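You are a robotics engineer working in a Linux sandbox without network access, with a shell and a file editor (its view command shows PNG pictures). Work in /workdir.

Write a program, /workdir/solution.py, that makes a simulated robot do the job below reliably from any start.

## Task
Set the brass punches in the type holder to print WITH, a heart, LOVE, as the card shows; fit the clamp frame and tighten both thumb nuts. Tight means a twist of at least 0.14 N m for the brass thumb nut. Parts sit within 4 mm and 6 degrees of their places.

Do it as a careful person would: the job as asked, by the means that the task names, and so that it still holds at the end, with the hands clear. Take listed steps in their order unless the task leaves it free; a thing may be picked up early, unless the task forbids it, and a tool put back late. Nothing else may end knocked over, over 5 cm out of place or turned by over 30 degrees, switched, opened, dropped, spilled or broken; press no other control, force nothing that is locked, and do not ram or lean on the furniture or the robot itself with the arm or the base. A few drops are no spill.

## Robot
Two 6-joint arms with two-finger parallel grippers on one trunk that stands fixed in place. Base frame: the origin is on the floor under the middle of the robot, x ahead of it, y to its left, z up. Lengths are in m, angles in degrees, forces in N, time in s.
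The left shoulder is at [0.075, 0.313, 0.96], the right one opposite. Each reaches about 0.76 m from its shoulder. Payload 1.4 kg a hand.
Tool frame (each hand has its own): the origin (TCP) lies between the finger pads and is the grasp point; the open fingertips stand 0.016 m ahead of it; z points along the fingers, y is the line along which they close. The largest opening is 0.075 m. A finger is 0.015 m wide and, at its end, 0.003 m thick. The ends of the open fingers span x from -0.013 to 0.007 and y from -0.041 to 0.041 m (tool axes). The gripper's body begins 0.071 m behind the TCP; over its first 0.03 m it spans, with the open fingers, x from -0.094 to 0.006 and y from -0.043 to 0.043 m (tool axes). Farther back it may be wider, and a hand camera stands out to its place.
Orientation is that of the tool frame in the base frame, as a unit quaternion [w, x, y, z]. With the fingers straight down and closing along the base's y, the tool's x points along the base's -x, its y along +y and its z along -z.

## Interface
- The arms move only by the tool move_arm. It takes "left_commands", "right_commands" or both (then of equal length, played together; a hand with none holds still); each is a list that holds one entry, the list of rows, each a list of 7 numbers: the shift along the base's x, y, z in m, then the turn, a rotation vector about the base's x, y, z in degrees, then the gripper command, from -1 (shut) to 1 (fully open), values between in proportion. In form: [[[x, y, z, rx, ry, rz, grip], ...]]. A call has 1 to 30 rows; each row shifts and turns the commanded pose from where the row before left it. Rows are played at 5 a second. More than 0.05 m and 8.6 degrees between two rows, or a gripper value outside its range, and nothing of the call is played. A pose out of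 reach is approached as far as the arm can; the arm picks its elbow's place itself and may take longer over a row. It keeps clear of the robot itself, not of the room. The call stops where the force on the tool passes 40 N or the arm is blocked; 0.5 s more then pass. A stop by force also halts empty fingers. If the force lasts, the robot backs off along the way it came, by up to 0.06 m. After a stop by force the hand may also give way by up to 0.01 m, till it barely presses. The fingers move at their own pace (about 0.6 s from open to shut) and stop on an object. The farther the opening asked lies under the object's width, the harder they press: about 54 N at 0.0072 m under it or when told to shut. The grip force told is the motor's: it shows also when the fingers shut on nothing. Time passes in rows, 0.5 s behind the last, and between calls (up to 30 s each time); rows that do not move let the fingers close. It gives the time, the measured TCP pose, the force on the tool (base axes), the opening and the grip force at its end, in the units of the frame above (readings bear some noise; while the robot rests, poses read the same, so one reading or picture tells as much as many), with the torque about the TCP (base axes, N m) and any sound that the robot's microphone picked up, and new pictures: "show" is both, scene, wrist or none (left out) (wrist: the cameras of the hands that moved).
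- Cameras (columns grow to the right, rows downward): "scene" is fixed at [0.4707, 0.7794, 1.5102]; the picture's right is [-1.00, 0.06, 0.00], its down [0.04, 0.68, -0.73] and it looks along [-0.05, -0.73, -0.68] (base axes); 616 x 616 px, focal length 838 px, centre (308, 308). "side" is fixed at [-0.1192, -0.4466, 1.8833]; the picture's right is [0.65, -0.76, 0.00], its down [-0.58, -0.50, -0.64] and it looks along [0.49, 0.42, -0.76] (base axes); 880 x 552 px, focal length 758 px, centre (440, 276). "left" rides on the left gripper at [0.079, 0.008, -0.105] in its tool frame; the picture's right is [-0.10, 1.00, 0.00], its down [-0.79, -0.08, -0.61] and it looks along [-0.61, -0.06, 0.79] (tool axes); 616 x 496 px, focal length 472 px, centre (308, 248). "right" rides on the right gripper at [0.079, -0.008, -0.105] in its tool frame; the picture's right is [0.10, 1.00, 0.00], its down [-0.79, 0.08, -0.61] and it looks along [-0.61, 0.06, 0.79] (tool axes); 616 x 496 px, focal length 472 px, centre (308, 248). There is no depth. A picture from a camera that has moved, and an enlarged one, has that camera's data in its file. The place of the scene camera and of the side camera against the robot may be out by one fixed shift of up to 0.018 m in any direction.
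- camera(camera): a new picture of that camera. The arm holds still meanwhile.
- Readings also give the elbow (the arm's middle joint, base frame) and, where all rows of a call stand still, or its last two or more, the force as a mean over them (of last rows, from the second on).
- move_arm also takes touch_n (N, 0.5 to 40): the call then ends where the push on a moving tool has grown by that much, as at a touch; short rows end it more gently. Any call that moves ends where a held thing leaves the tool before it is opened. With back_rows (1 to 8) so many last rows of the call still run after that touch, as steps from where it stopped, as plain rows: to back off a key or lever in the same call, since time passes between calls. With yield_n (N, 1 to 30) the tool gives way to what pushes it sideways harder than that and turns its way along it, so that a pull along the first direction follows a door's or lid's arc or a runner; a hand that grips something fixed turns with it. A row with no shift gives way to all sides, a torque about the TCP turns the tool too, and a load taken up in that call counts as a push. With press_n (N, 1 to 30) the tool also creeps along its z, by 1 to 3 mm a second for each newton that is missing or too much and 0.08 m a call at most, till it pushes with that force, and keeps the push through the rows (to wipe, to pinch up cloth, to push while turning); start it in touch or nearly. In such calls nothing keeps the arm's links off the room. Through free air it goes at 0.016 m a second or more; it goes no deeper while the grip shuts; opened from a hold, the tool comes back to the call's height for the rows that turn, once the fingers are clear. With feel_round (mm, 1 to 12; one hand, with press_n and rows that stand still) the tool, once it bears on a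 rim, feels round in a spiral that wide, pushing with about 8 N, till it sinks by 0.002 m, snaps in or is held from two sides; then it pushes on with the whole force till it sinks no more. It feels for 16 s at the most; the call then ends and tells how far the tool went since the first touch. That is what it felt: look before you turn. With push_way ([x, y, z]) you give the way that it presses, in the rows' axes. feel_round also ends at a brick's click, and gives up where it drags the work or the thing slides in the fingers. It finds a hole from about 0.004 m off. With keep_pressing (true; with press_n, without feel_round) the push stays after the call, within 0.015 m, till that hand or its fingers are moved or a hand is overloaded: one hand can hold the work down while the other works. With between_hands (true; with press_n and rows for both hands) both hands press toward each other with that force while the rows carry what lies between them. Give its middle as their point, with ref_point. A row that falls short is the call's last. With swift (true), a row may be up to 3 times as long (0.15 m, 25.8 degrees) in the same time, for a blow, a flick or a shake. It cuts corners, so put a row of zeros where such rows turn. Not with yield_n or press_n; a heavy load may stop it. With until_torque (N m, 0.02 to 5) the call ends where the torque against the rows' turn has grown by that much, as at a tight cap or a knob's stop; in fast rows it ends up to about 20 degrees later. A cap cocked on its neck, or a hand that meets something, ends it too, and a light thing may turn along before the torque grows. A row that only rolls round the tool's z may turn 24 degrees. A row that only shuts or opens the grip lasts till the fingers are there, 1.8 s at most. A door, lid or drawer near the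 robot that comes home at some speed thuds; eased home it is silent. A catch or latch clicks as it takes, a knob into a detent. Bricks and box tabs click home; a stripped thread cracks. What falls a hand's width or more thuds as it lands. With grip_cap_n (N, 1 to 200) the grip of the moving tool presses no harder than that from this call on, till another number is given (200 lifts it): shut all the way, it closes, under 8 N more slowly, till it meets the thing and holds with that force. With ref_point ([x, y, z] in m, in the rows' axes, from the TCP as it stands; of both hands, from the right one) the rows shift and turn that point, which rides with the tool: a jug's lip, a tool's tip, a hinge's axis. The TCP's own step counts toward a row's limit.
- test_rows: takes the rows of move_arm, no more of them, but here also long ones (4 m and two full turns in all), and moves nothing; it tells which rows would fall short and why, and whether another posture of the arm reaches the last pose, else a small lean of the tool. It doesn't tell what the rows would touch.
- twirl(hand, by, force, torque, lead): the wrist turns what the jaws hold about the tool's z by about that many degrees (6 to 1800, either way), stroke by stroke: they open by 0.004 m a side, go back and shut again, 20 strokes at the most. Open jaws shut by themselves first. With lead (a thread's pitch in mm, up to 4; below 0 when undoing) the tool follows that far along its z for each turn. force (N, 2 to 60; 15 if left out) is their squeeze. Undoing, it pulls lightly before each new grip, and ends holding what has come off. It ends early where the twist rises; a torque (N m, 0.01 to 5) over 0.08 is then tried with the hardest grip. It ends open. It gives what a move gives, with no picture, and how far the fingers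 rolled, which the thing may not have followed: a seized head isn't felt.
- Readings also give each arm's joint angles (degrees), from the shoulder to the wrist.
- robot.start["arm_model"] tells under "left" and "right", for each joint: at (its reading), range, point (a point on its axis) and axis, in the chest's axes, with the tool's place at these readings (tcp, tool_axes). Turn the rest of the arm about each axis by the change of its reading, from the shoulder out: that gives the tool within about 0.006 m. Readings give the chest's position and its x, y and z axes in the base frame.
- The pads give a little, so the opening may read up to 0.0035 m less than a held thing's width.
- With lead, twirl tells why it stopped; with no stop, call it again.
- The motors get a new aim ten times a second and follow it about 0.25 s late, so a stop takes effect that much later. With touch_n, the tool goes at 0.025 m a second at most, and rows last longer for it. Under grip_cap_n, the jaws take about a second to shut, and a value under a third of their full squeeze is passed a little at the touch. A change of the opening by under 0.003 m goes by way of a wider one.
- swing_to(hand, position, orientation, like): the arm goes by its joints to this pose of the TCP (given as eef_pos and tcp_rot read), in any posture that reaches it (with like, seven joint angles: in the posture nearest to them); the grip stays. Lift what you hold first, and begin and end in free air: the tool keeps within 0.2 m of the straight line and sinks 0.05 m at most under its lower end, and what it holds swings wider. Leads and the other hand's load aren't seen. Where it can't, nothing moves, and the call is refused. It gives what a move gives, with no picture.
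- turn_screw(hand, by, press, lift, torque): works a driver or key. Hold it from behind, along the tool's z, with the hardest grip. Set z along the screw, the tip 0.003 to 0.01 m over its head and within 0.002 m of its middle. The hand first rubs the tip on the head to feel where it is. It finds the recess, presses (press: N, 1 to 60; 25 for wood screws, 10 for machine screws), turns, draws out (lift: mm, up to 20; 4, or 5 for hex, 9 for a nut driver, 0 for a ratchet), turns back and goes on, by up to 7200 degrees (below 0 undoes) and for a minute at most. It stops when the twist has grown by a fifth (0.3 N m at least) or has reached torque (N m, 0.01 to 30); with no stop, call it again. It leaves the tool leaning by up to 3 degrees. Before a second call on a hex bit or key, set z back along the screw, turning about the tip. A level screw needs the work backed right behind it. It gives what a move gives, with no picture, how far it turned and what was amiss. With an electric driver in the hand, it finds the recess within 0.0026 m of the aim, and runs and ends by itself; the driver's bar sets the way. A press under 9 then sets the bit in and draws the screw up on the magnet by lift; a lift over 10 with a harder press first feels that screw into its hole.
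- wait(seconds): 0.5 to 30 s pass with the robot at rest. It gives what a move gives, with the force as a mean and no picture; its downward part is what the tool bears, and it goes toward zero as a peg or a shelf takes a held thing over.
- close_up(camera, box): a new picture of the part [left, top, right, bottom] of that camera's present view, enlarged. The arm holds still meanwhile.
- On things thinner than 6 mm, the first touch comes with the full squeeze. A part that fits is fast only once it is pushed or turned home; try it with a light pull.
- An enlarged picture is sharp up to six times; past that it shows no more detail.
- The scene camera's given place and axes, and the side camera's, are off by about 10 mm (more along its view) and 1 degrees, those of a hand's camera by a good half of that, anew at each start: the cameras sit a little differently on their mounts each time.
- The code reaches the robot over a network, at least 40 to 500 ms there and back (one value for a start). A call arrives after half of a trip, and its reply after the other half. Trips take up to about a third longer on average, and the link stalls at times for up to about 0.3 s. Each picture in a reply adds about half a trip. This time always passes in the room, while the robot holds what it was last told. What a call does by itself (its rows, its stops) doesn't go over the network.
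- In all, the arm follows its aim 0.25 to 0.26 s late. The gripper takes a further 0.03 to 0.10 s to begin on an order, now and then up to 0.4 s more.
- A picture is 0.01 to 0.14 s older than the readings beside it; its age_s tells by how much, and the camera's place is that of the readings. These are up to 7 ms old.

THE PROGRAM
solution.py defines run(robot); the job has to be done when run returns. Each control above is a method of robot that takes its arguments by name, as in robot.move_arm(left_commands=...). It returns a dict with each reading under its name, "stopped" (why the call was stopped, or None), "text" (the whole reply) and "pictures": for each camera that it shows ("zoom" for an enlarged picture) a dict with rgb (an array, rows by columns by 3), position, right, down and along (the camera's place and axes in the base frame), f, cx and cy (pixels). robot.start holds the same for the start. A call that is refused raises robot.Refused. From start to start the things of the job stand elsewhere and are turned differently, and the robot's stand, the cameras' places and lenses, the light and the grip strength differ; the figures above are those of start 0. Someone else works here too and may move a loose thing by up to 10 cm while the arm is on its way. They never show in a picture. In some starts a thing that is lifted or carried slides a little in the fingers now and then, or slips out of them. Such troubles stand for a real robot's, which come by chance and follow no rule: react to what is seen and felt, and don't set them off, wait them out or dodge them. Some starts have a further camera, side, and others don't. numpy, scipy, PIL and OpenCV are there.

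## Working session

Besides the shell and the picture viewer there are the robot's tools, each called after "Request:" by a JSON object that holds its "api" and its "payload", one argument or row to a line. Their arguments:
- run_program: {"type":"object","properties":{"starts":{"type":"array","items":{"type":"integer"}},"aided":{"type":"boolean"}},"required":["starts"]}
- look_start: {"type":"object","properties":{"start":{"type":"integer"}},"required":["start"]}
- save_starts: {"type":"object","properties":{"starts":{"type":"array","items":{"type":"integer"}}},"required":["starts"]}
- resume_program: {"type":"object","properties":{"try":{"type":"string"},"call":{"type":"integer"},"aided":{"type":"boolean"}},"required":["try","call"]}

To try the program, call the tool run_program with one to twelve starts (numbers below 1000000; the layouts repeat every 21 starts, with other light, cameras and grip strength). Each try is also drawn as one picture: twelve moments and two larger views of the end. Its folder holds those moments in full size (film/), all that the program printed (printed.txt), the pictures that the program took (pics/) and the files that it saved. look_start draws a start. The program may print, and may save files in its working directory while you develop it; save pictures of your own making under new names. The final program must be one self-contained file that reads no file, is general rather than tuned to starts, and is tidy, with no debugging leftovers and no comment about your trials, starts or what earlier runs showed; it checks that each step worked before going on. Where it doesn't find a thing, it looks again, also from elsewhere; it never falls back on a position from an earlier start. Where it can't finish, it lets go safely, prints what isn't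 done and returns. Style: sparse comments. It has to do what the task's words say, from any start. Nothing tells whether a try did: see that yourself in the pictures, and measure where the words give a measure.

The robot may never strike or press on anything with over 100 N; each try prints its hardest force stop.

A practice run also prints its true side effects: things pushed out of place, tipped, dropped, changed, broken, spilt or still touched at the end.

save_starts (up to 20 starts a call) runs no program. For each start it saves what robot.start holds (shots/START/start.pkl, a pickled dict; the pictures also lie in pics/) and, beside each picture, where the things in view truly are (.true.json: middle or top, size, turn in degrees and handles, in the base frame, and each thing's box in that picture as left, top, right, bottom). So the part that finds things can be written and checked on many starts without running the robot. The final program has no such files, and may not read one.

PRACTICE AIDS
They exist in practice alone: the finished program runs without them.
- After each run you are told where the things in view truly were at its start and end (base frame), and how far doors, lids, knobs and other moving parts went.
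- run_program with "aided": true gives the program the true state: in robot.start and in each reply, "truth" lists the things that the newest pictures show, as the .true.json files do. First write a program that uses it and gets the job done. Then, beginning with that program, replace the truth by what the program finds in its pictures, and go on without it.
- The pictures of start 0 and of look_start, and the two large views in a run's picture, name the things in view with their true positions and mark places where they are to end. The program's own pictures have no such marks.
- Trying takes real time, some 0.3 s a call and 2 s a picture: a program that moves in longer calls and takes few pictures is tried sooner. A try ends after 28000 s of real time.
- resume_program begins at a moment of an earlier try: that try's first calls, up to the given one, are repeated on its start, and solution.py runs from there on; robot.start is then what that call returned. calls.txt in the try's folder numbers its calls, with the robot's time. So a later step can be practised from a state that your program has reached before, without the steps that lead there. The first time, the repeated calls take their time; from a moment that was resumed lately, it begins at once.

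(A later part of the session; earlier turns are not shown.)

Request:
{"api": "resume_program", "payload": {
  "try": "018_start1",
  "call": 593,
  "aided": true
}}

```text
start 1: the program ran to its end; ended at 1175 s after 204 calls; force stops 0; side effects: none; picture: runs/019_start1/film.png
truly, at the start (base frame, m): type holder middle [0.476, -0.111, 0.775], turned 76.0 degrees; letter w punch middle [0.338, 0.228, 0.772], turned -92.0 degrees; letter i punch middle [0.298, 0.162, 0.772], turned -170.0 degrees; letter t punch middle [0.502, 0.239, 0.772], turned 32.0 degrees; letter h punch middle [0.417, 0.142, 0.782], turned 116.0 degrees; heart punch middle [0.455, 0.272, 0.772], turned 20.0 degrees; letter l punch middle [0.332, 0.171, 0.783], turned 28.0 degrees; letter o punch middle [0.376, 0.036, 0.783], turned 38.0 degrees; letter v punch middle [0.297, 0.022, 0.772], turned 113.0 degrees; letter e punch middle [0.434, 0.219, 0.772], turned 173.0 degrees; clamp frame middle [0.349, -0.13, 0.774], turned -92.0 degrees; brass thumb nut middle [0.574, -0.041, 0.765], turned -87.0 degrees; brass thumb nut middle [0.324, -0.345, 0.765], turned -121.0 degrees; letter n punch middle [0.418, 0.081, 0.78], turned -90.0 degrees; type board middle [0.418, 0.1, 0.765], turned -90.0 degrees; letter a punch middle [0.48, 0.157, 0.78], turned -90.0 degrees
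truly, at the end (base frame, m): type holder middle [0.402, -0.263, 0.775], turned 78.0 degrees; letter w punch middle [0.391, -0.32, 0.782], turned -102.0 degrees; letter i punch middle [0.394, -0.305, 0.782], turned -102.0 degrees; letter t punch middle [0.396, -0.293, 0.782], turned -102.0 degrees; letter h punch middle [0.399, -0.278, 0.782], turned 78.0 degrees; heart punch middle [0.402, -0.263, 0.782], turned -102.0 degrees; letter l punch middle [0.406, -0.249, 0.782], turned -102.0 degrees; letter o punch middle [0.409, -0.235, 0.782], turned 78.0 degrees; letter v punch middle [0.412, -0.219, 0.782], turned -102.0 degrees; letter e punch middle [0.415, -0.205, 0.782], turned -102.0 degrees; clamp frame middle [0.361, -0.15, 0.776], turned -92.0 degrees; brass thumb nut middle [0.574, -0.041, 0.765], turned -87.0 degrees; brass thumb nut middle [0.324, -0.345, 0.765], turned -121.0 degrees; frame rest middle [0.35, -0.131, 0.766], turned -92.0 degrees; letter n punch middle [0.418, 0.081, 0.78], turned -90.0 degrees; setting card middle [0.49, -0.344, 0.815], turned -90.0 degrees
calls 204 pics 44 t 1174.4 cpu 24
```

```bash
cd /workdir; cut -c1-190 runs/019_start1/trace.txt | head -70
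```

```text
  0 p0       0 CK 593
  0 p0       0 TAKE frame [ 355.5 -130.1  772. ] yaw -92.7 tilt 0.0 right lean 0 slant 0 w44.0 sp56 k120 c0.26 -> [ 408.6 -262.4  779.8] yaw -102.1 tilt 0.0
  2 p1     922   saw r frame [ 355.  -128.8  772. ] yaw -92.7 tilt 0.0 d [-0.4  1.2  0. ] sup 0.92 tint 0.73 let 0.00 sh 0.77
  4 p1     925     go True n 2 err [-0.9  0.7  0.3] 0.3 F [ 2.  2. -1.] 
  6 p1     928     go True n 2 err [-0.4  0.5 -0.5] 0.2 F [-4. -2.  1.] 
  8 p1     931     push [[0.0, 0.0, 28.0]] F [-0.  0. -4.] 
  8 p1     931   took op 43.60
 10 p2     933 PUT BACK
 12 p3     936   hold True d [-1.2  0.   1. ] [1.4 0.4 0.1] sup 0.75 let 0.00 sh 0.79
 13 p3     937     go True n 1 err [-0.5 -1.6  0.2] 0.4 F [-0. -1.  1.] 
 14 p3     939     go True n 1 err [-0.3  0.2  0.3] 0.2 F [-2. -3.  0.] 
 16 p3     942     go True n 1 err [-0.5  0.1 -0.3] 0.2 F [ 2.  1. -2.] 
 17 p4     942   saw r frame [ 355.3 -129.2  772. ] yaw -92.6 tilt 0.0 d [ 1.  -1.1  0.4] sup 0.87 tint 0.73 let 0.00 sh 0.78
 17 p4     942 CK 610
 17 p4     942 TAKE frame [ 355.3 -129.2  772. ] yaw -92.6 tilt 0.0 right lean 6 slant 0 w44.0 sp56 k123 c0.27 -> [ 408.5 -262.4  779.8] yaw -102.1 tilt 0.0
 19 p5     944   saw r frame [ 355.8 -128.7  772. ] yaw -92.5 tilt 0.0 d [0.5 0.6 0. ] sup 0.96 tint 0.63 let 0.00 sh 0.78
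 24 p5     950     go True n 5 err [-1.  -0.2 -0.4] 0.4 F [ 3.  3. -1.] 
 26 p5     952     go True n 2 err [ 0.3  0.2 -0.3] 0.1 F [-3. -3.  2.] 
 28 p5     955     push [[0.0, 0.0, 28.0]] F [ 1. -0. -5.] 
 28 p5     955   took op 43.60
 30 p6     957 PUT BACK
 32 p7     960   hold True d [-0.9 -0.1  0.7] [ 1.4  0.6 -0. ] sup 0.70 let 0.00 sh 0.80
 33 p7     962     go True n 1 err [ 0.5 -0.4  1.5] 0.3 F [-4. -2. -1.] 
 34 p7     964     go True n 1 err [ 0.7 -0.3  0.3] 0.3 F [-1. -0.  2.] 
 36 p7     966     go True n 1 err [-1.3  0.7 -1.2] 0.3 F [ 4.  4. -1.] 
 37 p8     966   saw r frame [ 357.6 -130.   771.9] yaw -92.6 tilt 0.0 d [ 0.9 -1.2  0.4] sup 0.93 tint 0.65 let 0.00 sh 0.78
 37 p8     966 CK 630
 37 p8     966 TAKE frame [ 357.6 -130.   771.9] yaw -92.6 tilt 0.0 right lean 6 slant 0 w44.0 sp56 k117 c0.27 -> [ 408.5 -262.3  779.8] yaw -102.1 tilt 0.0
 39 p9     969   saw r frame [ 357.  -130.9  772. ] yaw -92.7 tilt 0.0 d [-0.6 -0.9  0. ] sup 0.90 tint 0.79 let 0.00 sh 0.72
 41 p9     971     go True n 2 err [-0.4  0.2 -0.7] 0.3 F [-4. -2.  0.] 
 46 p9     977     go True n 5 err [ 0.2 -0.7 -0.3] 0.0 F [-2. -1. -0.] 
 48 p9     980     push [[0.0, 0.0, 28.0]] F [ 1.  1. -4.] 
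 48 p9     980   took op 43.60
 50 p10    982 PUT BACK
 52 p11    984   hold True d [-2.1  0.1  0.8] [1.7 0.7 0.2] sup 0.76 let 0.00 sh 0.71
 53 p11    986     go True n 1 err [-1.5 -1.6  0.6] 0.6 F [ 0. -0. -1.] 
 55 p11    988     go True n 2 err [-0.4 -0.6  0.6] 0.3 F [-0.  0.  2.] 
 57 p11    991     go True n 1 err [ 0.3 -0.3 -2.7] 0.2 F [ 1.  0. -2.] 
 58 p12    991   saw r frame [ 357.4 -132.9  772. ] yaw -92.7 tilt 0.0 d [ 0.4 -0.9  0.4] sup 0.86 tint 0.80 let 0.00 sh 0.77
 58 p12    991 CK 651
 58 p12    991 TAKE frame [ 357.4 -132.9  772. ] yaw -92.7 tilt 0.0 right lean 0 slant 0 w44.0 sp56 k120 c0.28 -> [ 408.5 -262.3  779.8] yaw -102.1 tilt 0.0
 60 p13    993   saw r frame [ 358.8 -132.7  772. ] yaw -92.8 tilt 0.0 d [1.5 0.2 0. ] sup 0.93 tint 0.73 let 0.00 sh 0.76
 62 p13    996     go True n 2 err [-0.7 -0.1 -0.2] 0.2 F [-4. -3.  1.] 
 63 p13    997     go True n 1 err [-0.3  0.   0.2] 0.2 F [1. 1. 1.] 
 65 p13   1001     push [[0.0, 0.0, 28.0]] F [ 1.  0. -4.] 
 65 p13   1001   took op 43.60
 67 p14   1003 PUT BACK
 69 p15   1005   hold True d [-1.9  0.1  1.7] [1.7 0.1 0.4] sup 0.73 let 0.00 sh 0.79
 70 p15   1008     go True n 1 err [-0.8 -0.9  0.1] 0.3 F [ 0.  1. -0.] 
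 71 p15   1009     go True n 1 err [ 0.2 -0.2 -0.8] 0.4 F [-4. -2.  1.] 
 73 p15   1012     go True n 1 err [ 1.1  0.8 -1.6] 0.2 F [ 1.  0. -2.] 
 74 p16   1012   saw r frame [ 359.1 -134.3  772. ] yaw -92.6 tilt 0.0 d [ 0.5 -1.3  0. ] sup 0.87 tint 0.75 let 0.00 sh 0.78
 74 p16   1012 CK 667
 74 p16   1012 TAKE frame [ 359.1 -134.3  772. ] yaw -92.6 tilt 0.0 right lean 12 slant 0 w44.0 sp56 k126 c0.28 -> [ 408.5 -262.3  779.8] yaw -102.1 tilt 0.0
 76 p17   1014   saw r frame [ 359.2 -133.8  772. ] yaw -92.6 tilt 0.0 d [0.1 0.5 0. ] sup 0.97 tint 0.55 let 0.00 sh 0.76
 77 p17   1016     go True n 1 err [0.9 0.7 0.5] 0.4 F [ 0. -2.  2.] 
 79 p17   1018     go True n 2 err [-0.5  0.2 -0.3] 0.3 F [-0. -1.  2.] 
 81 p17   1021     push [[0.0, 0.0, 28.0]] F [-0.  0. -5.] 
 81 p17   1021   took op 43.60
 83 p18   1023 PUT BACK
 85 p19   1026   hold True d [ 0.3 -0.1 -0.3] [ 1.3  0.5 -0.3] sup 0.70 let 0.00 sh 0.82
 86 p19   1028     go True n 1 err [-0.9 -1.6  0.2] 0.4 F [-2. -0. -0.] 
 87 p19   1030     go True n 1 err [-0.4 -0.4  0.8] 0.3 F [-3. -1.  3.] 
 89 p19   1032     go True n 1 err [ 0.3  0.4 -0.1] 0.3 F [ 2.  3. -2.] 
 90 p20   1032   saw r frame [ 358.4 -133.2  771.9] yaw -92.7 tilt 0.0 d [0.8 0.2 0.9] sup 0.97 tint 0.57 let 0.00 sh 0.76
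 90 p20   1032 CK 683
 90 p20   1032 TAKE frame [ 358.4 -133.2  771.9] yaw -92.7 tilt 0.0 right lean 12 slant 0 w44.0 sp56 k114 c0.28 -> [ 408.5 -262.3  779.8] yaw -102.1 tilt 0.0
 92 p21   1035   saw r frame [ 357.5 -134.8  772. ] yaw -92.7 tilt 0.0 d [-0.9 -1.6  0. ] sup 0.86 tint 0.86 let 0.00 sh 0.72
 93 p21   1037     go True n 1 err [-0.4 -0.1  1. ] 0.6 F [-1. -1.  3.] 
 98 p21   1042     go True n 5 err [-0.5 -0.2  1.1] 0.2 F [ 4.  2. -0.] 
```

View /workdir/runs/019_start1/film.png

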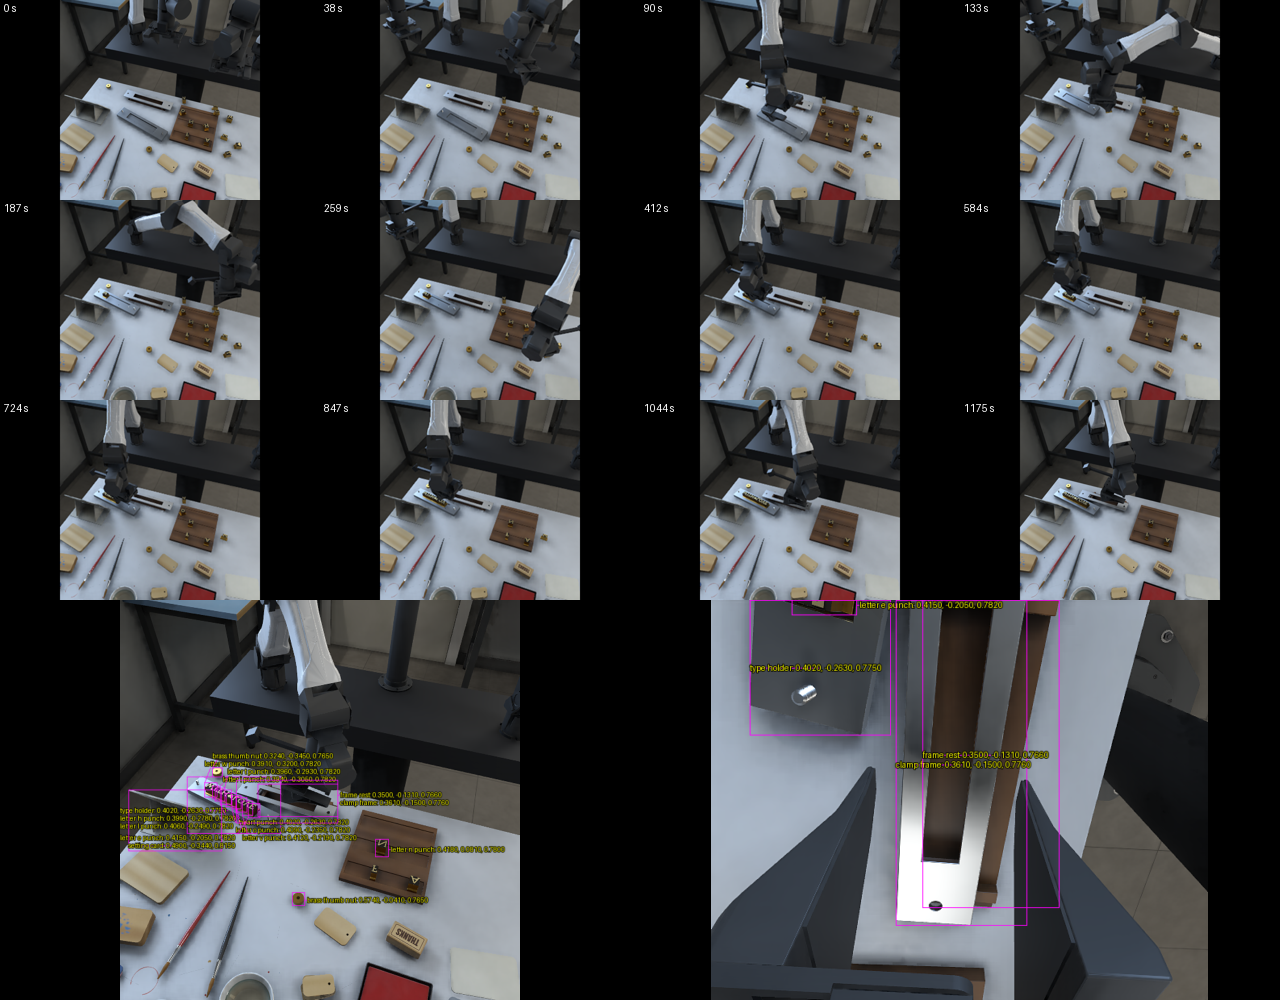

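```bash
cd /workdir; cat dev/ov.py | head -30; python dev/ov.py 019_start1 1 3 1 2 6
```

```text
"ov.py RUN scale cols idx... : pictures (index = pN of the trace) with the map drawn over them -> v/m.png"
import sys; sys.path[:0]=['/workdir/dev']
from dv import *
SH={v:k for k,v in NAME.items()}
def files(run): return [f for f in sorted(glob.glob('/workdir/runs/%s/pics/*.png'%run),key=lambda f:int(f.split('/')[-1].split('_')[0])) if '/000_' not in f]
def load(run,k):
    s=pickle.load(open('/workdir/runs/%s/snap.pkl'%run,'rb'))[k]; p=picture(files(run)[k-1]); v=View(p,s['white']); v.rgb=p['rgb']; v.camera=s['camera']; v.name=s['name']
    v.things=[Thing(SH[n],T) for n,T in s['things']]; v.extra=[Thing(SH[n],T) for n,T in s['extra']]
    if s['hand']: v.hand=Thing(gripper(round(s['hand'][1]/MM,1)),s['hand'][0]); v.mask-=v.outline([v.hand],int(.008*v.f))
    return v
def paint(v,things,S=1,col=(255,0,255),img=None,gamma=.7):
    if img is None: img=cv2.resize(np.uint8(255*(v.rgb/255)**gamma),None,fx=S,fy=S,interpolation=cv2.INTER_CUBIC if S>=1 else cv2.INTER_AREA)
    for t in things:
        if not hasattr(t.shape,'dots'): continue
        P=apply(t.T,t.shape.edges(apply(inv(t.T),v.eye))[0])
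        if t is not v.hand: P=P[v.shows(P,next((q for q in v.things if q.shape is t.shape and norm(q.middle-t.middle)<.015),t))]
        for u in (v.project(P)+.5)*S-.5:
            if abs(u).max()<1e4: cv2.circle(img,(int(round(u[0])),int(round(u[1]))),int(S>1.4),col,-1)
    return img
def sheet(ims,cols):
    h=max(i.shape[0] for i in ims); w=max(i.shape[1] for i in ims); ims=[np.pad(i,((0,h-i.shape[0]),(0,w-i.shape[1]),(0,0))) for i in ims]; ims+=[0*ims[0]]*(-len(ims)%cols)
    cv2.imwrite('/workdir/v/m.png',np.vstack([np.hstack(ims[k:k+cols]) for k in range(0,len(ims),cols)])[...,::-1])
if __name__=='__main__':
    run,S,cols=sys.argv[1],float(sys.argv[2]),int(sys.argv[3]); ims=[]
    for k in sys.argv[4:]:
        v=load(run,int(k.rstrip('n'))); im=paint(v,[] if k[-1]=='n' else v.things+[v.hand]*bool(v.hand),S)
        if k[-1]!='n': paint(v,v.extra,S,(0,255,0),im)
        cv2.putText(im,k,(5,22),0,.8,(255,255,0),2); ims.append(im)
    sheet(ims,cols)
```

View /workdir/v/m.png

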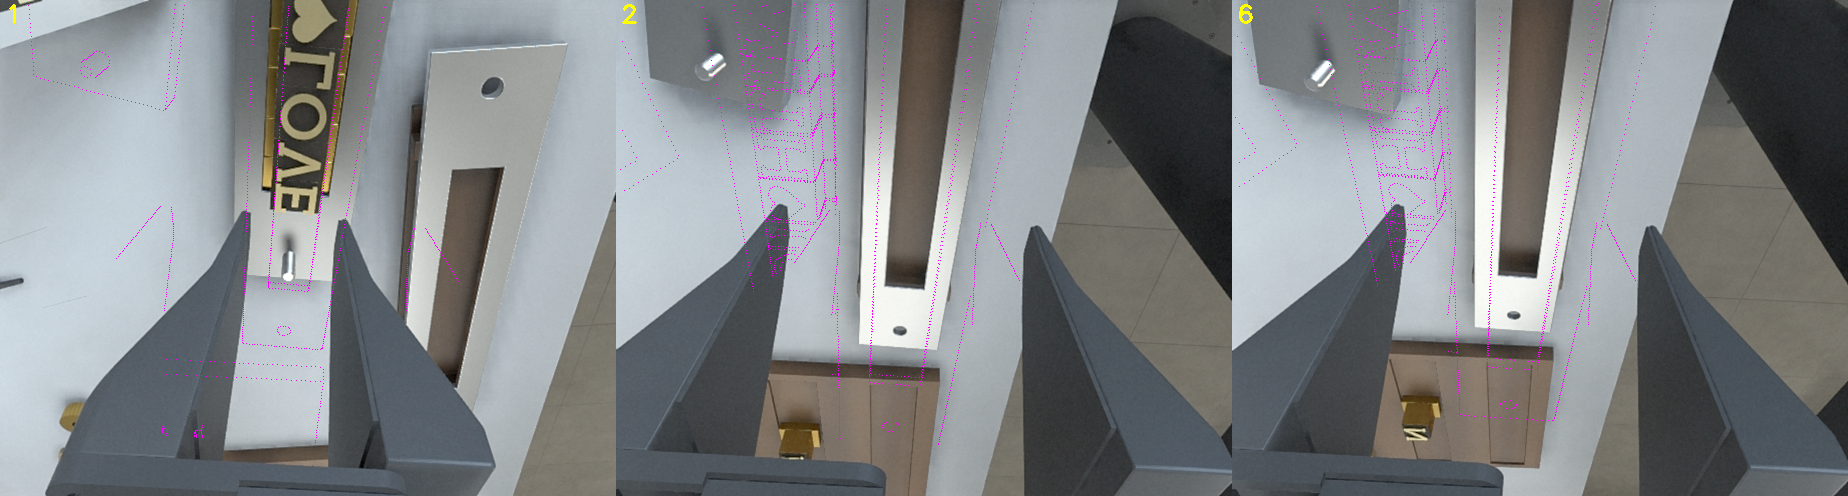

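```bash
cd /workdir; ls runs/019_start1/pics | head -4; ls runs/019_start1/pics/*.png | wc -l; sed -i "s|s=pickle.load(open('/workdir/runs/%s/snap.pkl'%run,'rb'))\[k\]; p=picture(files(run)\[k-1\])|S=pickle.load(open('/workdir/runs/%s/snap.pkl'%run,'rb')); s=S[k]; p=picture(files(run)[k-1+len(files(run))-max(S)])|" dev/ov.py; python dev/ov.py 019_start1 1 2 2 6
```

```text
648_right.json
648_right.png
650_right.json
650_right.png
45
```

View /workdir/v/m.png

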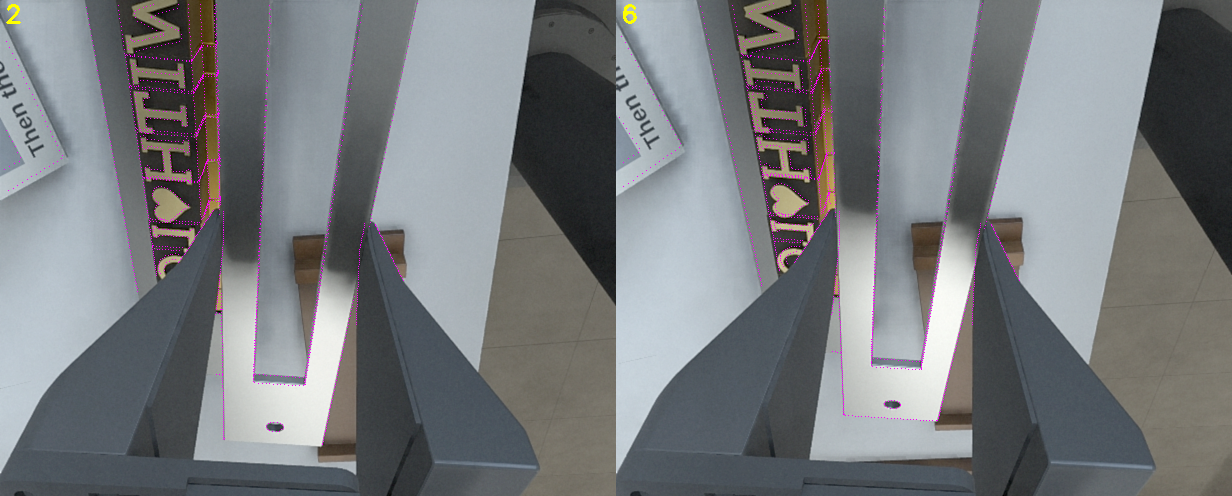

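```bash
cd /workdir; cat src/c_view.py
```

```text
# ---------------------------------------------------------------- pictures

def sample(image, uv, border=cv2.BORDER_REPLICATE):
    uv = uv.astype(np.float32)
    return cv2.remap(image, uv[..., 0], uv[..., 1], cv2.INTER_LINEAR, borderMode=border)


def blur(image, sigma):
    return cv2.GaussianBlur(image, (0, 0), sigma)


def ramp(value, low, high):
    return np.clip((value - low) / (high - low), 0, 1)


def table_white(rgb):
    pixels = rgb[::3, ::3].reshape(-1, 3).astype(np.float32)
    pale = pixels[np.ptp(pixels, axis=1) <= np.maximum(0.35 * pixels.max(1), np.ptp(pixels, axis=1).min())]
    return np.median(pale[pale.sum(1) >= np.percentile(pale.sum(1), 85)], 0) + 1


def camera_of(picture):
    u, _, vt = np.linalg.svd(np.c_[picture["right"], picture["down"], picture["along"]])
    return pose(picture["position"], u @ vt)


class Thing:
    def __init__(self, shape, T, floor=TABLE):
        self.shape, self.T, self.floor, self.named, self.moves = shape, T, floor, False, 0

    @property
    def middle(self):
        return apply(self.T, self.shape.middle)

    def distance(self, P):
        return self.shape.distance(apply(inv(self.T), P))


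class Lens:
    """A camera's pose and optics, and the known things that may stand in its way."""

    def __init__(self, picture):
        self.camera, self.hand, self.things = camera_of(picture), None, []
        self.f, self.centre = picture["f"], A([picture["cx"], picture["cy"]]) - 0.5
        self.size = A(np.shape(picture["rgb"])[1::-1])

    @property
    def eye(self):
        return place(self.camera)

    def project(self, P):
        d = (P - self.eye) @ self.camera[:3, :3]
        return self.centre + self.f * d[..., :2] / np.maximum(d[..., 2:], 1e-3)

    def on_plane(self, uv, z):
        ray = np.concatenate([(uv - self.centre) / self.f, np.ones(uv.shape[:-1] + (1,))], -1) @ self.camera[:3, :3].T
        return self.eye + ray * (z - self.eye[2]) / np.minimum(ray[..., 2:], -1e-3)

    def scale(self, p):
        return self.f / norm(p - self.eye, axis=-1)

    def inside(self, P, border=3):
        uv = self.project(P)
        return ((uv > border) & (uv < self.size - 1 - border)).all(-1)

    def shows(self, P, but=None):
        seen = self.inside(P)
        for thing in self.things + [self.hand] * bool(self.hand):
            gap = norm(np.cross(unit(P - self.eye), thing.middle - self.eye), axis=-1).min(initial=1)
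            if thing is not but and gap < thing.shape.radius:
                back = inv(thing.T)
                margin = 8e-4 if thing is self.hand else -3e-4
                seen &= ~thing.shape.hides(apply(back, P), apply(back, self.eye), margin)
        return seen

    def share(self, thing):
        return self.shows(apply(thing.T, thing.shape.edges(apply(inv(thing.T), self.eye))[0]), thing).mean()


class View(Lens):
    def __init__(self, picture, white):
        super().__init__(picture)
        smooth = blur(np.asarray(picture["rgb"], np.float32), 0.7)
        self.lab = cv2.cvtColor(smooth / 255, cv2.COLOR_RGB2Lab)
        r, g, b = np.moveaxis(smooth / np.float32(white) + 0.02, 2, 0)
        strength, hue = 1 - b / r, (g - b) / np.maximum(r - b, 0.02)
        self.light = (r + g) / 2
        self.brass = np.maximum(ramp(strength, 0.36, 0.5) * ramp(hue, 0.52, 0.6),
                                ramp(strength, 0.74, 0.82) * ramp(hue, 0.38, 0.46))
        self.wood = ramp((1.8 * r - 3 * g + 1.2 * b) / r, 0.1, 0.2) * ramp(strength, 0.12, 0.2)
        self.plain = ramp(abs(strength), 0.25, 0.18) * ramp(self.light, 0.5, 0.62)
        self.steel = ramp(strength, 0.2, 0.12) * ramp(self.light, 0.7, 0.55)
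        self.mask = np.ones_like(self.light)

    def outline(self, things, margin=0):
        image = np.zeros_like(self.light)
        for corners in (apply(thing.T, solid) for thing in things for solid in thing.shape.solids):
            cv2.fillConvexPoly(image, cv2.convexHull(np.int32(np.clip(self.project(corners), -9e3, 9e3))), 1)
        return cv2.dilate(image, np.ones((2 * margin + 1,) * 2))

    def brass_spots(self, known=()):
        """Places where brass shows that none of the known things accounts for, the largest first."""
        rest = self.brass * self.mask * (1 - self.outline(known, int(0.003 * self.f / (self.eye[2] - TABLE))))
        found = cv2.morphologyEx((rest > 0.6).astype(np.uint8), cv2.MORPH_OPEN, np.ones((2, 2)))
        _, _, stats, middles = cv2.connectedComponentsWithStats(found)
        spots = self.on_plane(middles[1:], TABLE + 0.012)
        areas = stats[1:, 4] / self.scale(spots) ** 2
        near = (abs(spots[:, 0] - 0.5) < 0.32) & (abs(spots[:, 1]) < 0.65)
        return [spots[k] for k in np.argsort(-areas) if near[k] and 50e-6 < areas[k] < 4000e-6]


def search(view, guesses, centre, radius, cell):
    """Slides each (shape, pose) over the level plane round the centre; gives (score, shape, pose), best first."""
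    half = int(1.5 * max(shape.radius for shape, _ in guesses) / cell) + 2
    free = int(radius / cell)
    steps = np.arange(-half - free, half + free + 1) * cell
    uv = view.project(centre + np.dstack([*np.meshgrid(steps, steps), np.zeros((len(steps),) * 2)]))
    softness = max(0.3, 0.5 * cell * view.scale(centre))
    lab = blur(sample(blur(view.lab, softness), uv), 0.6)
    gx, gy = np.gradient(lab, axis=1), np.gradient(lab, axis=0)
    field = np.dstack([(gx * gx - gy * gy).sum(2), (2 * gx * gy).sum(2)]) / ((gx * gx + gy * gy).sum(2)[..., None] + 5)
    valid = sample(view.mask, uv, cv2.BORDER_CONSTANT)[..., None]
    tint = sample(blur(getattr(view, guesses[0][0].colour), softness), uv) - 0.5
    image = np.float32(np.dstack([blur(field * valid, 0.7), tint]) * valid)
    cells = lambda P: (view.on_plane(view.project(P), centre[2]) - centre)[:, :2] / cell + half
    results = []
    for shape, T in guesses:
        eye = apply(inv(T), view.eye)
        P, pieces, _ = shape.edges(eye, letter=False)
        at = cells(apply(T, P))
        d = cells(apply(T, P + pieces)) - at
        template = np.zeros((2 * half + 1,) * 2 + (3,), np.float32)
        u, v = np.clip(at.round().astype(int), 0, 2 * half).T
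        across = np.c_[d[:, 1] ** 2 - d[:, 0] ** 2, -2 * d[:, 0] * d[:, 1], 0 * u]
        np.add.at(template, (v, u), across / (norm(d, axis=1)[:, None] + 1e-9))
        template[..., 2] = shape.coat(eye, lambda P: cells(apply(T, P)), template.shape[:2]) * cell / shape.grain
        match = cv2.matchTemplate(image, template, cv2.TM_CCORR)
        _, score, _, (u, v) = cv2.minMaxLoc(match)
        results.append((score * cell, shape, shift((u - free) * cell, (v - free) * cell) @ T))
    return sorted(results, key=lambda r: -r[0])


def nearest_edges(view, uv, across, pale_left, reach):
    """For each point, the offset in pixels to the likeliest edge across it, and how clear that edge is."""
    steps = np.arange(-reach - 2, reach + 3)
    along = across[:, ::-1] * [-1, 1]
    profile = sum(sample(view.lab, uv[:, None] + steps[:, None] * across[:, None] + k * along[:, None])
                  for k in (-1.5, 0, 1.5)) / 3
    change = (profile[:, 2:] - profile[:, :-2]) / 2
    size = norm(change, axis=2) * ~(pale_left[:, None] & (change[..., 0] < 0))
    before, peak, after = size[:, :-2], size[:, 1:-1], size[:, 2:]
    merit = (peak >= before) * (peak > after) * peak / (peak + 2.5) * np.exp(-(steps[2:-2] / (0.85 * reach)) ** 2)
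    best = np.arange(len(uv)), merit.argmax(1)
    a, b, c = before[best], peak[best], after[best]
    offset = steps[2:-2][best[1]] + np.clip(0.5 * (a - c) / np.minimum(a - 2 * b + c, -1e-6), -0.5, 0.5)
    return offset, (merit[best] > 0) * b * b / (b * b + 1.5 ** 2)


FREE = np.repeat([0.05, 0.6], 3)


class Fit(Thing):
    """A shape fitted to the edges in a view, with the measures of how well it fits."""

    def __init__(self, view, shape, T, reach=0.002, but=None, letter=True, freedom=FREE):
        super().__init__(shape, T)
        self.support = self.length = self.share = self.tint = self.letter = self.score = 0.0
        scale = view.scale(self.middle)
        first = max(4.0, reach * scale)
        prior, trust = 1 / np.square(freedom), shape.trust / (0.7 + 900 / scale) ** 2
        for pixels in np.geomspace(first, 3, 3 + int(np.log2(first))).round().astype(int):
            P, pieces, pale_left = shape.edges(apply(inv(self.T), view.eye), letter)
            seen = view.shows(apply(self.T, P), but)
            if seen.sum() < 15:
                return
            P, pieces, pale_left = P[seen], pieces[seen], pale_left[seen]
            uv = view.project(apply(self.T, P))
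            d = view.project(apply(self.T, P + pieces)) - uv
            across = unit(d[:, ::-1] * [1, -1])
            offset, clear = nearest_edges(view, uv, across, pale_left, pixels)
            aim = uv + offset[:, None] * across
            for _ in range(3):
                points = apply(self.T, P)
                miss = ((aim - view.project(points)) * across).sum(1)
                c = (points - view.eye) @ view.camera[:3, :3]
                pull = np.c_[across, -(across * c[:, :2]).sum(1) / c[:, 2]] * view.f / c[:, 2:] @ view.camera[:3, :3].T
                J = np.c_[pull, np.cross(points - place(self.T), pull)]
                weight = trust * clear / (1 + (miss / max(0.7, 0.2 * pixels)) ** 2) ** 2
                normal = J.T @ (J * weight[:, None])
                force = J.T @ (weight * miss) + prior * between(self.T, T)
                self.T = nudged(self.T, np.linalg.solve(normal + np.diag(prior + trust * np.repeat([1e4, 30], 3)), force))
        hit, lengths = clear * (abs(miss) < 1 + shape.rough * scale), norm(d, axis=1) / scale
        self.length, self.share = hit @ lengths, seen.mean()
        self.support = self.length / lengths.sum()
        self.score = (hit - 0.35) @ lengths
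        sight = self.middle - view.eye
        depth = np.r_[sight * min(0.015, 0.0008 * norm(sight) / shape.radius), 0, 0, 0]
        self.covariance = inv(normal + np.diag([1e2] * 3 + [4] * 3)) + np.outer(depth, depth)
        if shape.colour:
            self.weigh_colour(view, but, letter)

    def weigh_colour(self, view, but, letter):
        eye = apply(inv(self.T), view.eye)
        if letter and self.shape.faces(eye):
            self.letter = read_letter(view, self, but)[0]
        coat = self.shape.coat(eye, lambda P: view.project(apply(self.T, P)), view.mask.shape) * view.mask
        agreement = coat * (getattr(view, self.shape.colour) - 0.5)
        self.tint = 0.5 + min([agreement[part].mean() for part in (coat > 0, coat < 0) if part.any()], default=-0.5)
        self.score += agreement.sum() / view.scale(self.middle) ** 2 / self.shape.grain + 0.15 * self.letter ** 3


def read_letter(view, thing, but=None, slack=(0, 0)):
    """Correlation of a punch's face, as seen, with its letter, and the pose within the slack that gives it."""
    cell, shape = 3e-4, thing.shape
    half = A([width_of(shape) / 2 / cell - 1, 0.0082 / cell]).astype(int)
    face = lambda a, b: np.dstack(np.meshgrid(np.arange(-a, a + 1) * cell, np.arange(-b, b + 1) * cell, 0.024))
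    seen = np.float32(sample(view.light, view.project(apply(thing.T, face(*half + slack)))))
    P = face(*half)
    letter = np.zeros(P.shape[:2], np.float32)
    cv2.fillPoly(letter, [np.int32(16 * (g * MM / cell + half)) for g in shape.glyph], 1, shift=4)
    sight = P - apply(inv(thing.T), view.eye)
    use = (abs((P - sight * 0.002 / sight[..., 2:])[..., :2]) < (half + [0, 2]) * cell).all(-1) | (letter > 0)
    use &= view.shows(apply(thing.T, P.reshape(-1, 3)), but).reshape(use.shape)
    if use.mean() < 0.4:
        return 0.0, thing.T
    letter = blur(letter, max(1.0, 1 / (cell * view.scale(thing.middle))))
    match = cv2.matchTemplate(seen, letter, cv2.TM_CCOEFF_NORMED, mask=np.float32(use))
    _, best, _, at = cv2.minMaxLoc(np.nan_to_num(match, posinf=0))
    return best, thing.T @ shift(*(A(at) - slack) * cell)


def by_letter(view, shape, T, but):
    return [read_letter(view, Thing(shape, T), but, (14, 8))[1]] if shape.faces(apply(inv(T), view.eye)) else []


def resting(shape, R, at):
    """The shape, so turned, with its lowest corner on the table and its middle over a place."""
    return pose([*(at - R @ shape.middle)[:2], TABLE - (shape.corners @ R.T)[:, 2].min()], R)


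def punch_guesses(at, tilts, turns):
    return [(PUNCHES[k], resting(PUNCHES[k], rot(yaw * Z) @ rot(t), at))
            for k in "ILTHNW" for t in tilts for yaw in range(0, turns, 10)]


def best_of(fits):
    return max(fits, key=lambda f: f.score)


def polished(view, fit, but=None):
    if fit.letter < 0.7 or fit.support > 0.8:
        return fit
    rocked = [fit.T @ shift(z=0.024) @ turn(axis, 9) @ shift(z=-0.024) for axis in (X, -X, Y, -Y)]
    return best_of([fit] + [Fit(view, fit.shape, T, but=but) for T in rocked])


def name_punch(view, fit):
    """Tries the letters, and so the widths, on a fitted punch."""
    if fit.shape.faces(apply(inv(fit.T), view.eye)):
        options = [(*read_letter(view, Thing(shape, fit.T @ turn(Z, flip)), slack=(14, 5)), shape)
                   for shape in PUNCHES.values() for flip in (0, 180)]
    else:
        options = [(-abs(width_of(shape) - width_of(fit.shape)), fit.T, shape) for shape in PUNCHES.values()]
    options.sort(key=lambda o: -o[0])
    return polished(view, best_of(Fit(view, shape, T, 0.0012) for _, T, shape in options[:5]))


def believable(fit):
    return (fit.letter > 0.85 and fit.support > 0.45) or (fit.support > 0.62 and fit.tint > 0.7 and fit.share > 0.6)


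def recognise(view, at, radius=0.02):
    """The nut or punch that shows best near a place."""
    best = Fit(view, *search(view, [(NUT, resting(NUT, np.eye(3), at))], at, radius, MM)[0][1:])
    stages = (([0 * X], 180), ([90 * Y, 104 * X, 32 * X, 32 * Y], 360),
              ([23 * (X + Y), 23 * (X - Y), 60 * X, 60 * Y], 360))
    for tilts, turns in stages:
        if believable(best) and best.support > 0.62 and (best.shape is NUT or best.letter > 0.88 or tilt(best.T) > 75):
            break
        found = search(view, punch_guesses(at, tilts, turns), at, radius, MM)[:14]
        fits = sorted((Fit(view, shape, T, letter=False) for _, shape, T in found), key=lambda f: -f.score)
        best = best_of([best] + [name_punch(view, fit) for fit in fits[:2]])
    return best


def refit(view, shape, poses, radius, but, freedom):
    """The best fit of a shape within a radius of some poses that share a place."""
    cell = np.clip(radius / 40, MM, 3 * MM)
    found = search(view, [(shape, T) for T in poses], apply(poses[0], shape.middle), radius, cell)
    starts = [pose(view.eye + (place(T) - view.eye) * k, T[:3, :3]) for _, _, T in found[:2 + 2 * (radius > 0.05)]
              for k in ((0.97, 1, 1.03) if freedom[2] > 0.007 and shape.radius > 0.05 else (1,))]
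    starts += poses[:1] + by_letter(view, shape, poses[0], but)
    return best_of(Fit(view, shape, T, 2 * cell, but, freedom=freedom) for T in starts)


def find_fingers(view, opening):
    """Fits the dark fingertips in a view whose camera is given in the tool's frame."""
    shape = gripper(opening)
    P, pieces = shape.dots
    across = unit(np.cross(P - view.eye, pieces)) * np.sign(P[:, 1:2]) * 0.0012
    offsets = grid(*[np.arange(-0.0165, 0.017, 0.0015)] * 3)
    shade = blur(np.sqrt(view.light), 1.5)
    outside, inside = (sample(shade, view.project(offsets[:, None] + (P + k * across)[::2])) for k in (1, -1))
    best = offsets[(outside - inside).mean(1).argmax()]
    return Fit(view, shape, pose(best), freedom=np.repeat([0.05, 0.008], 3))
```

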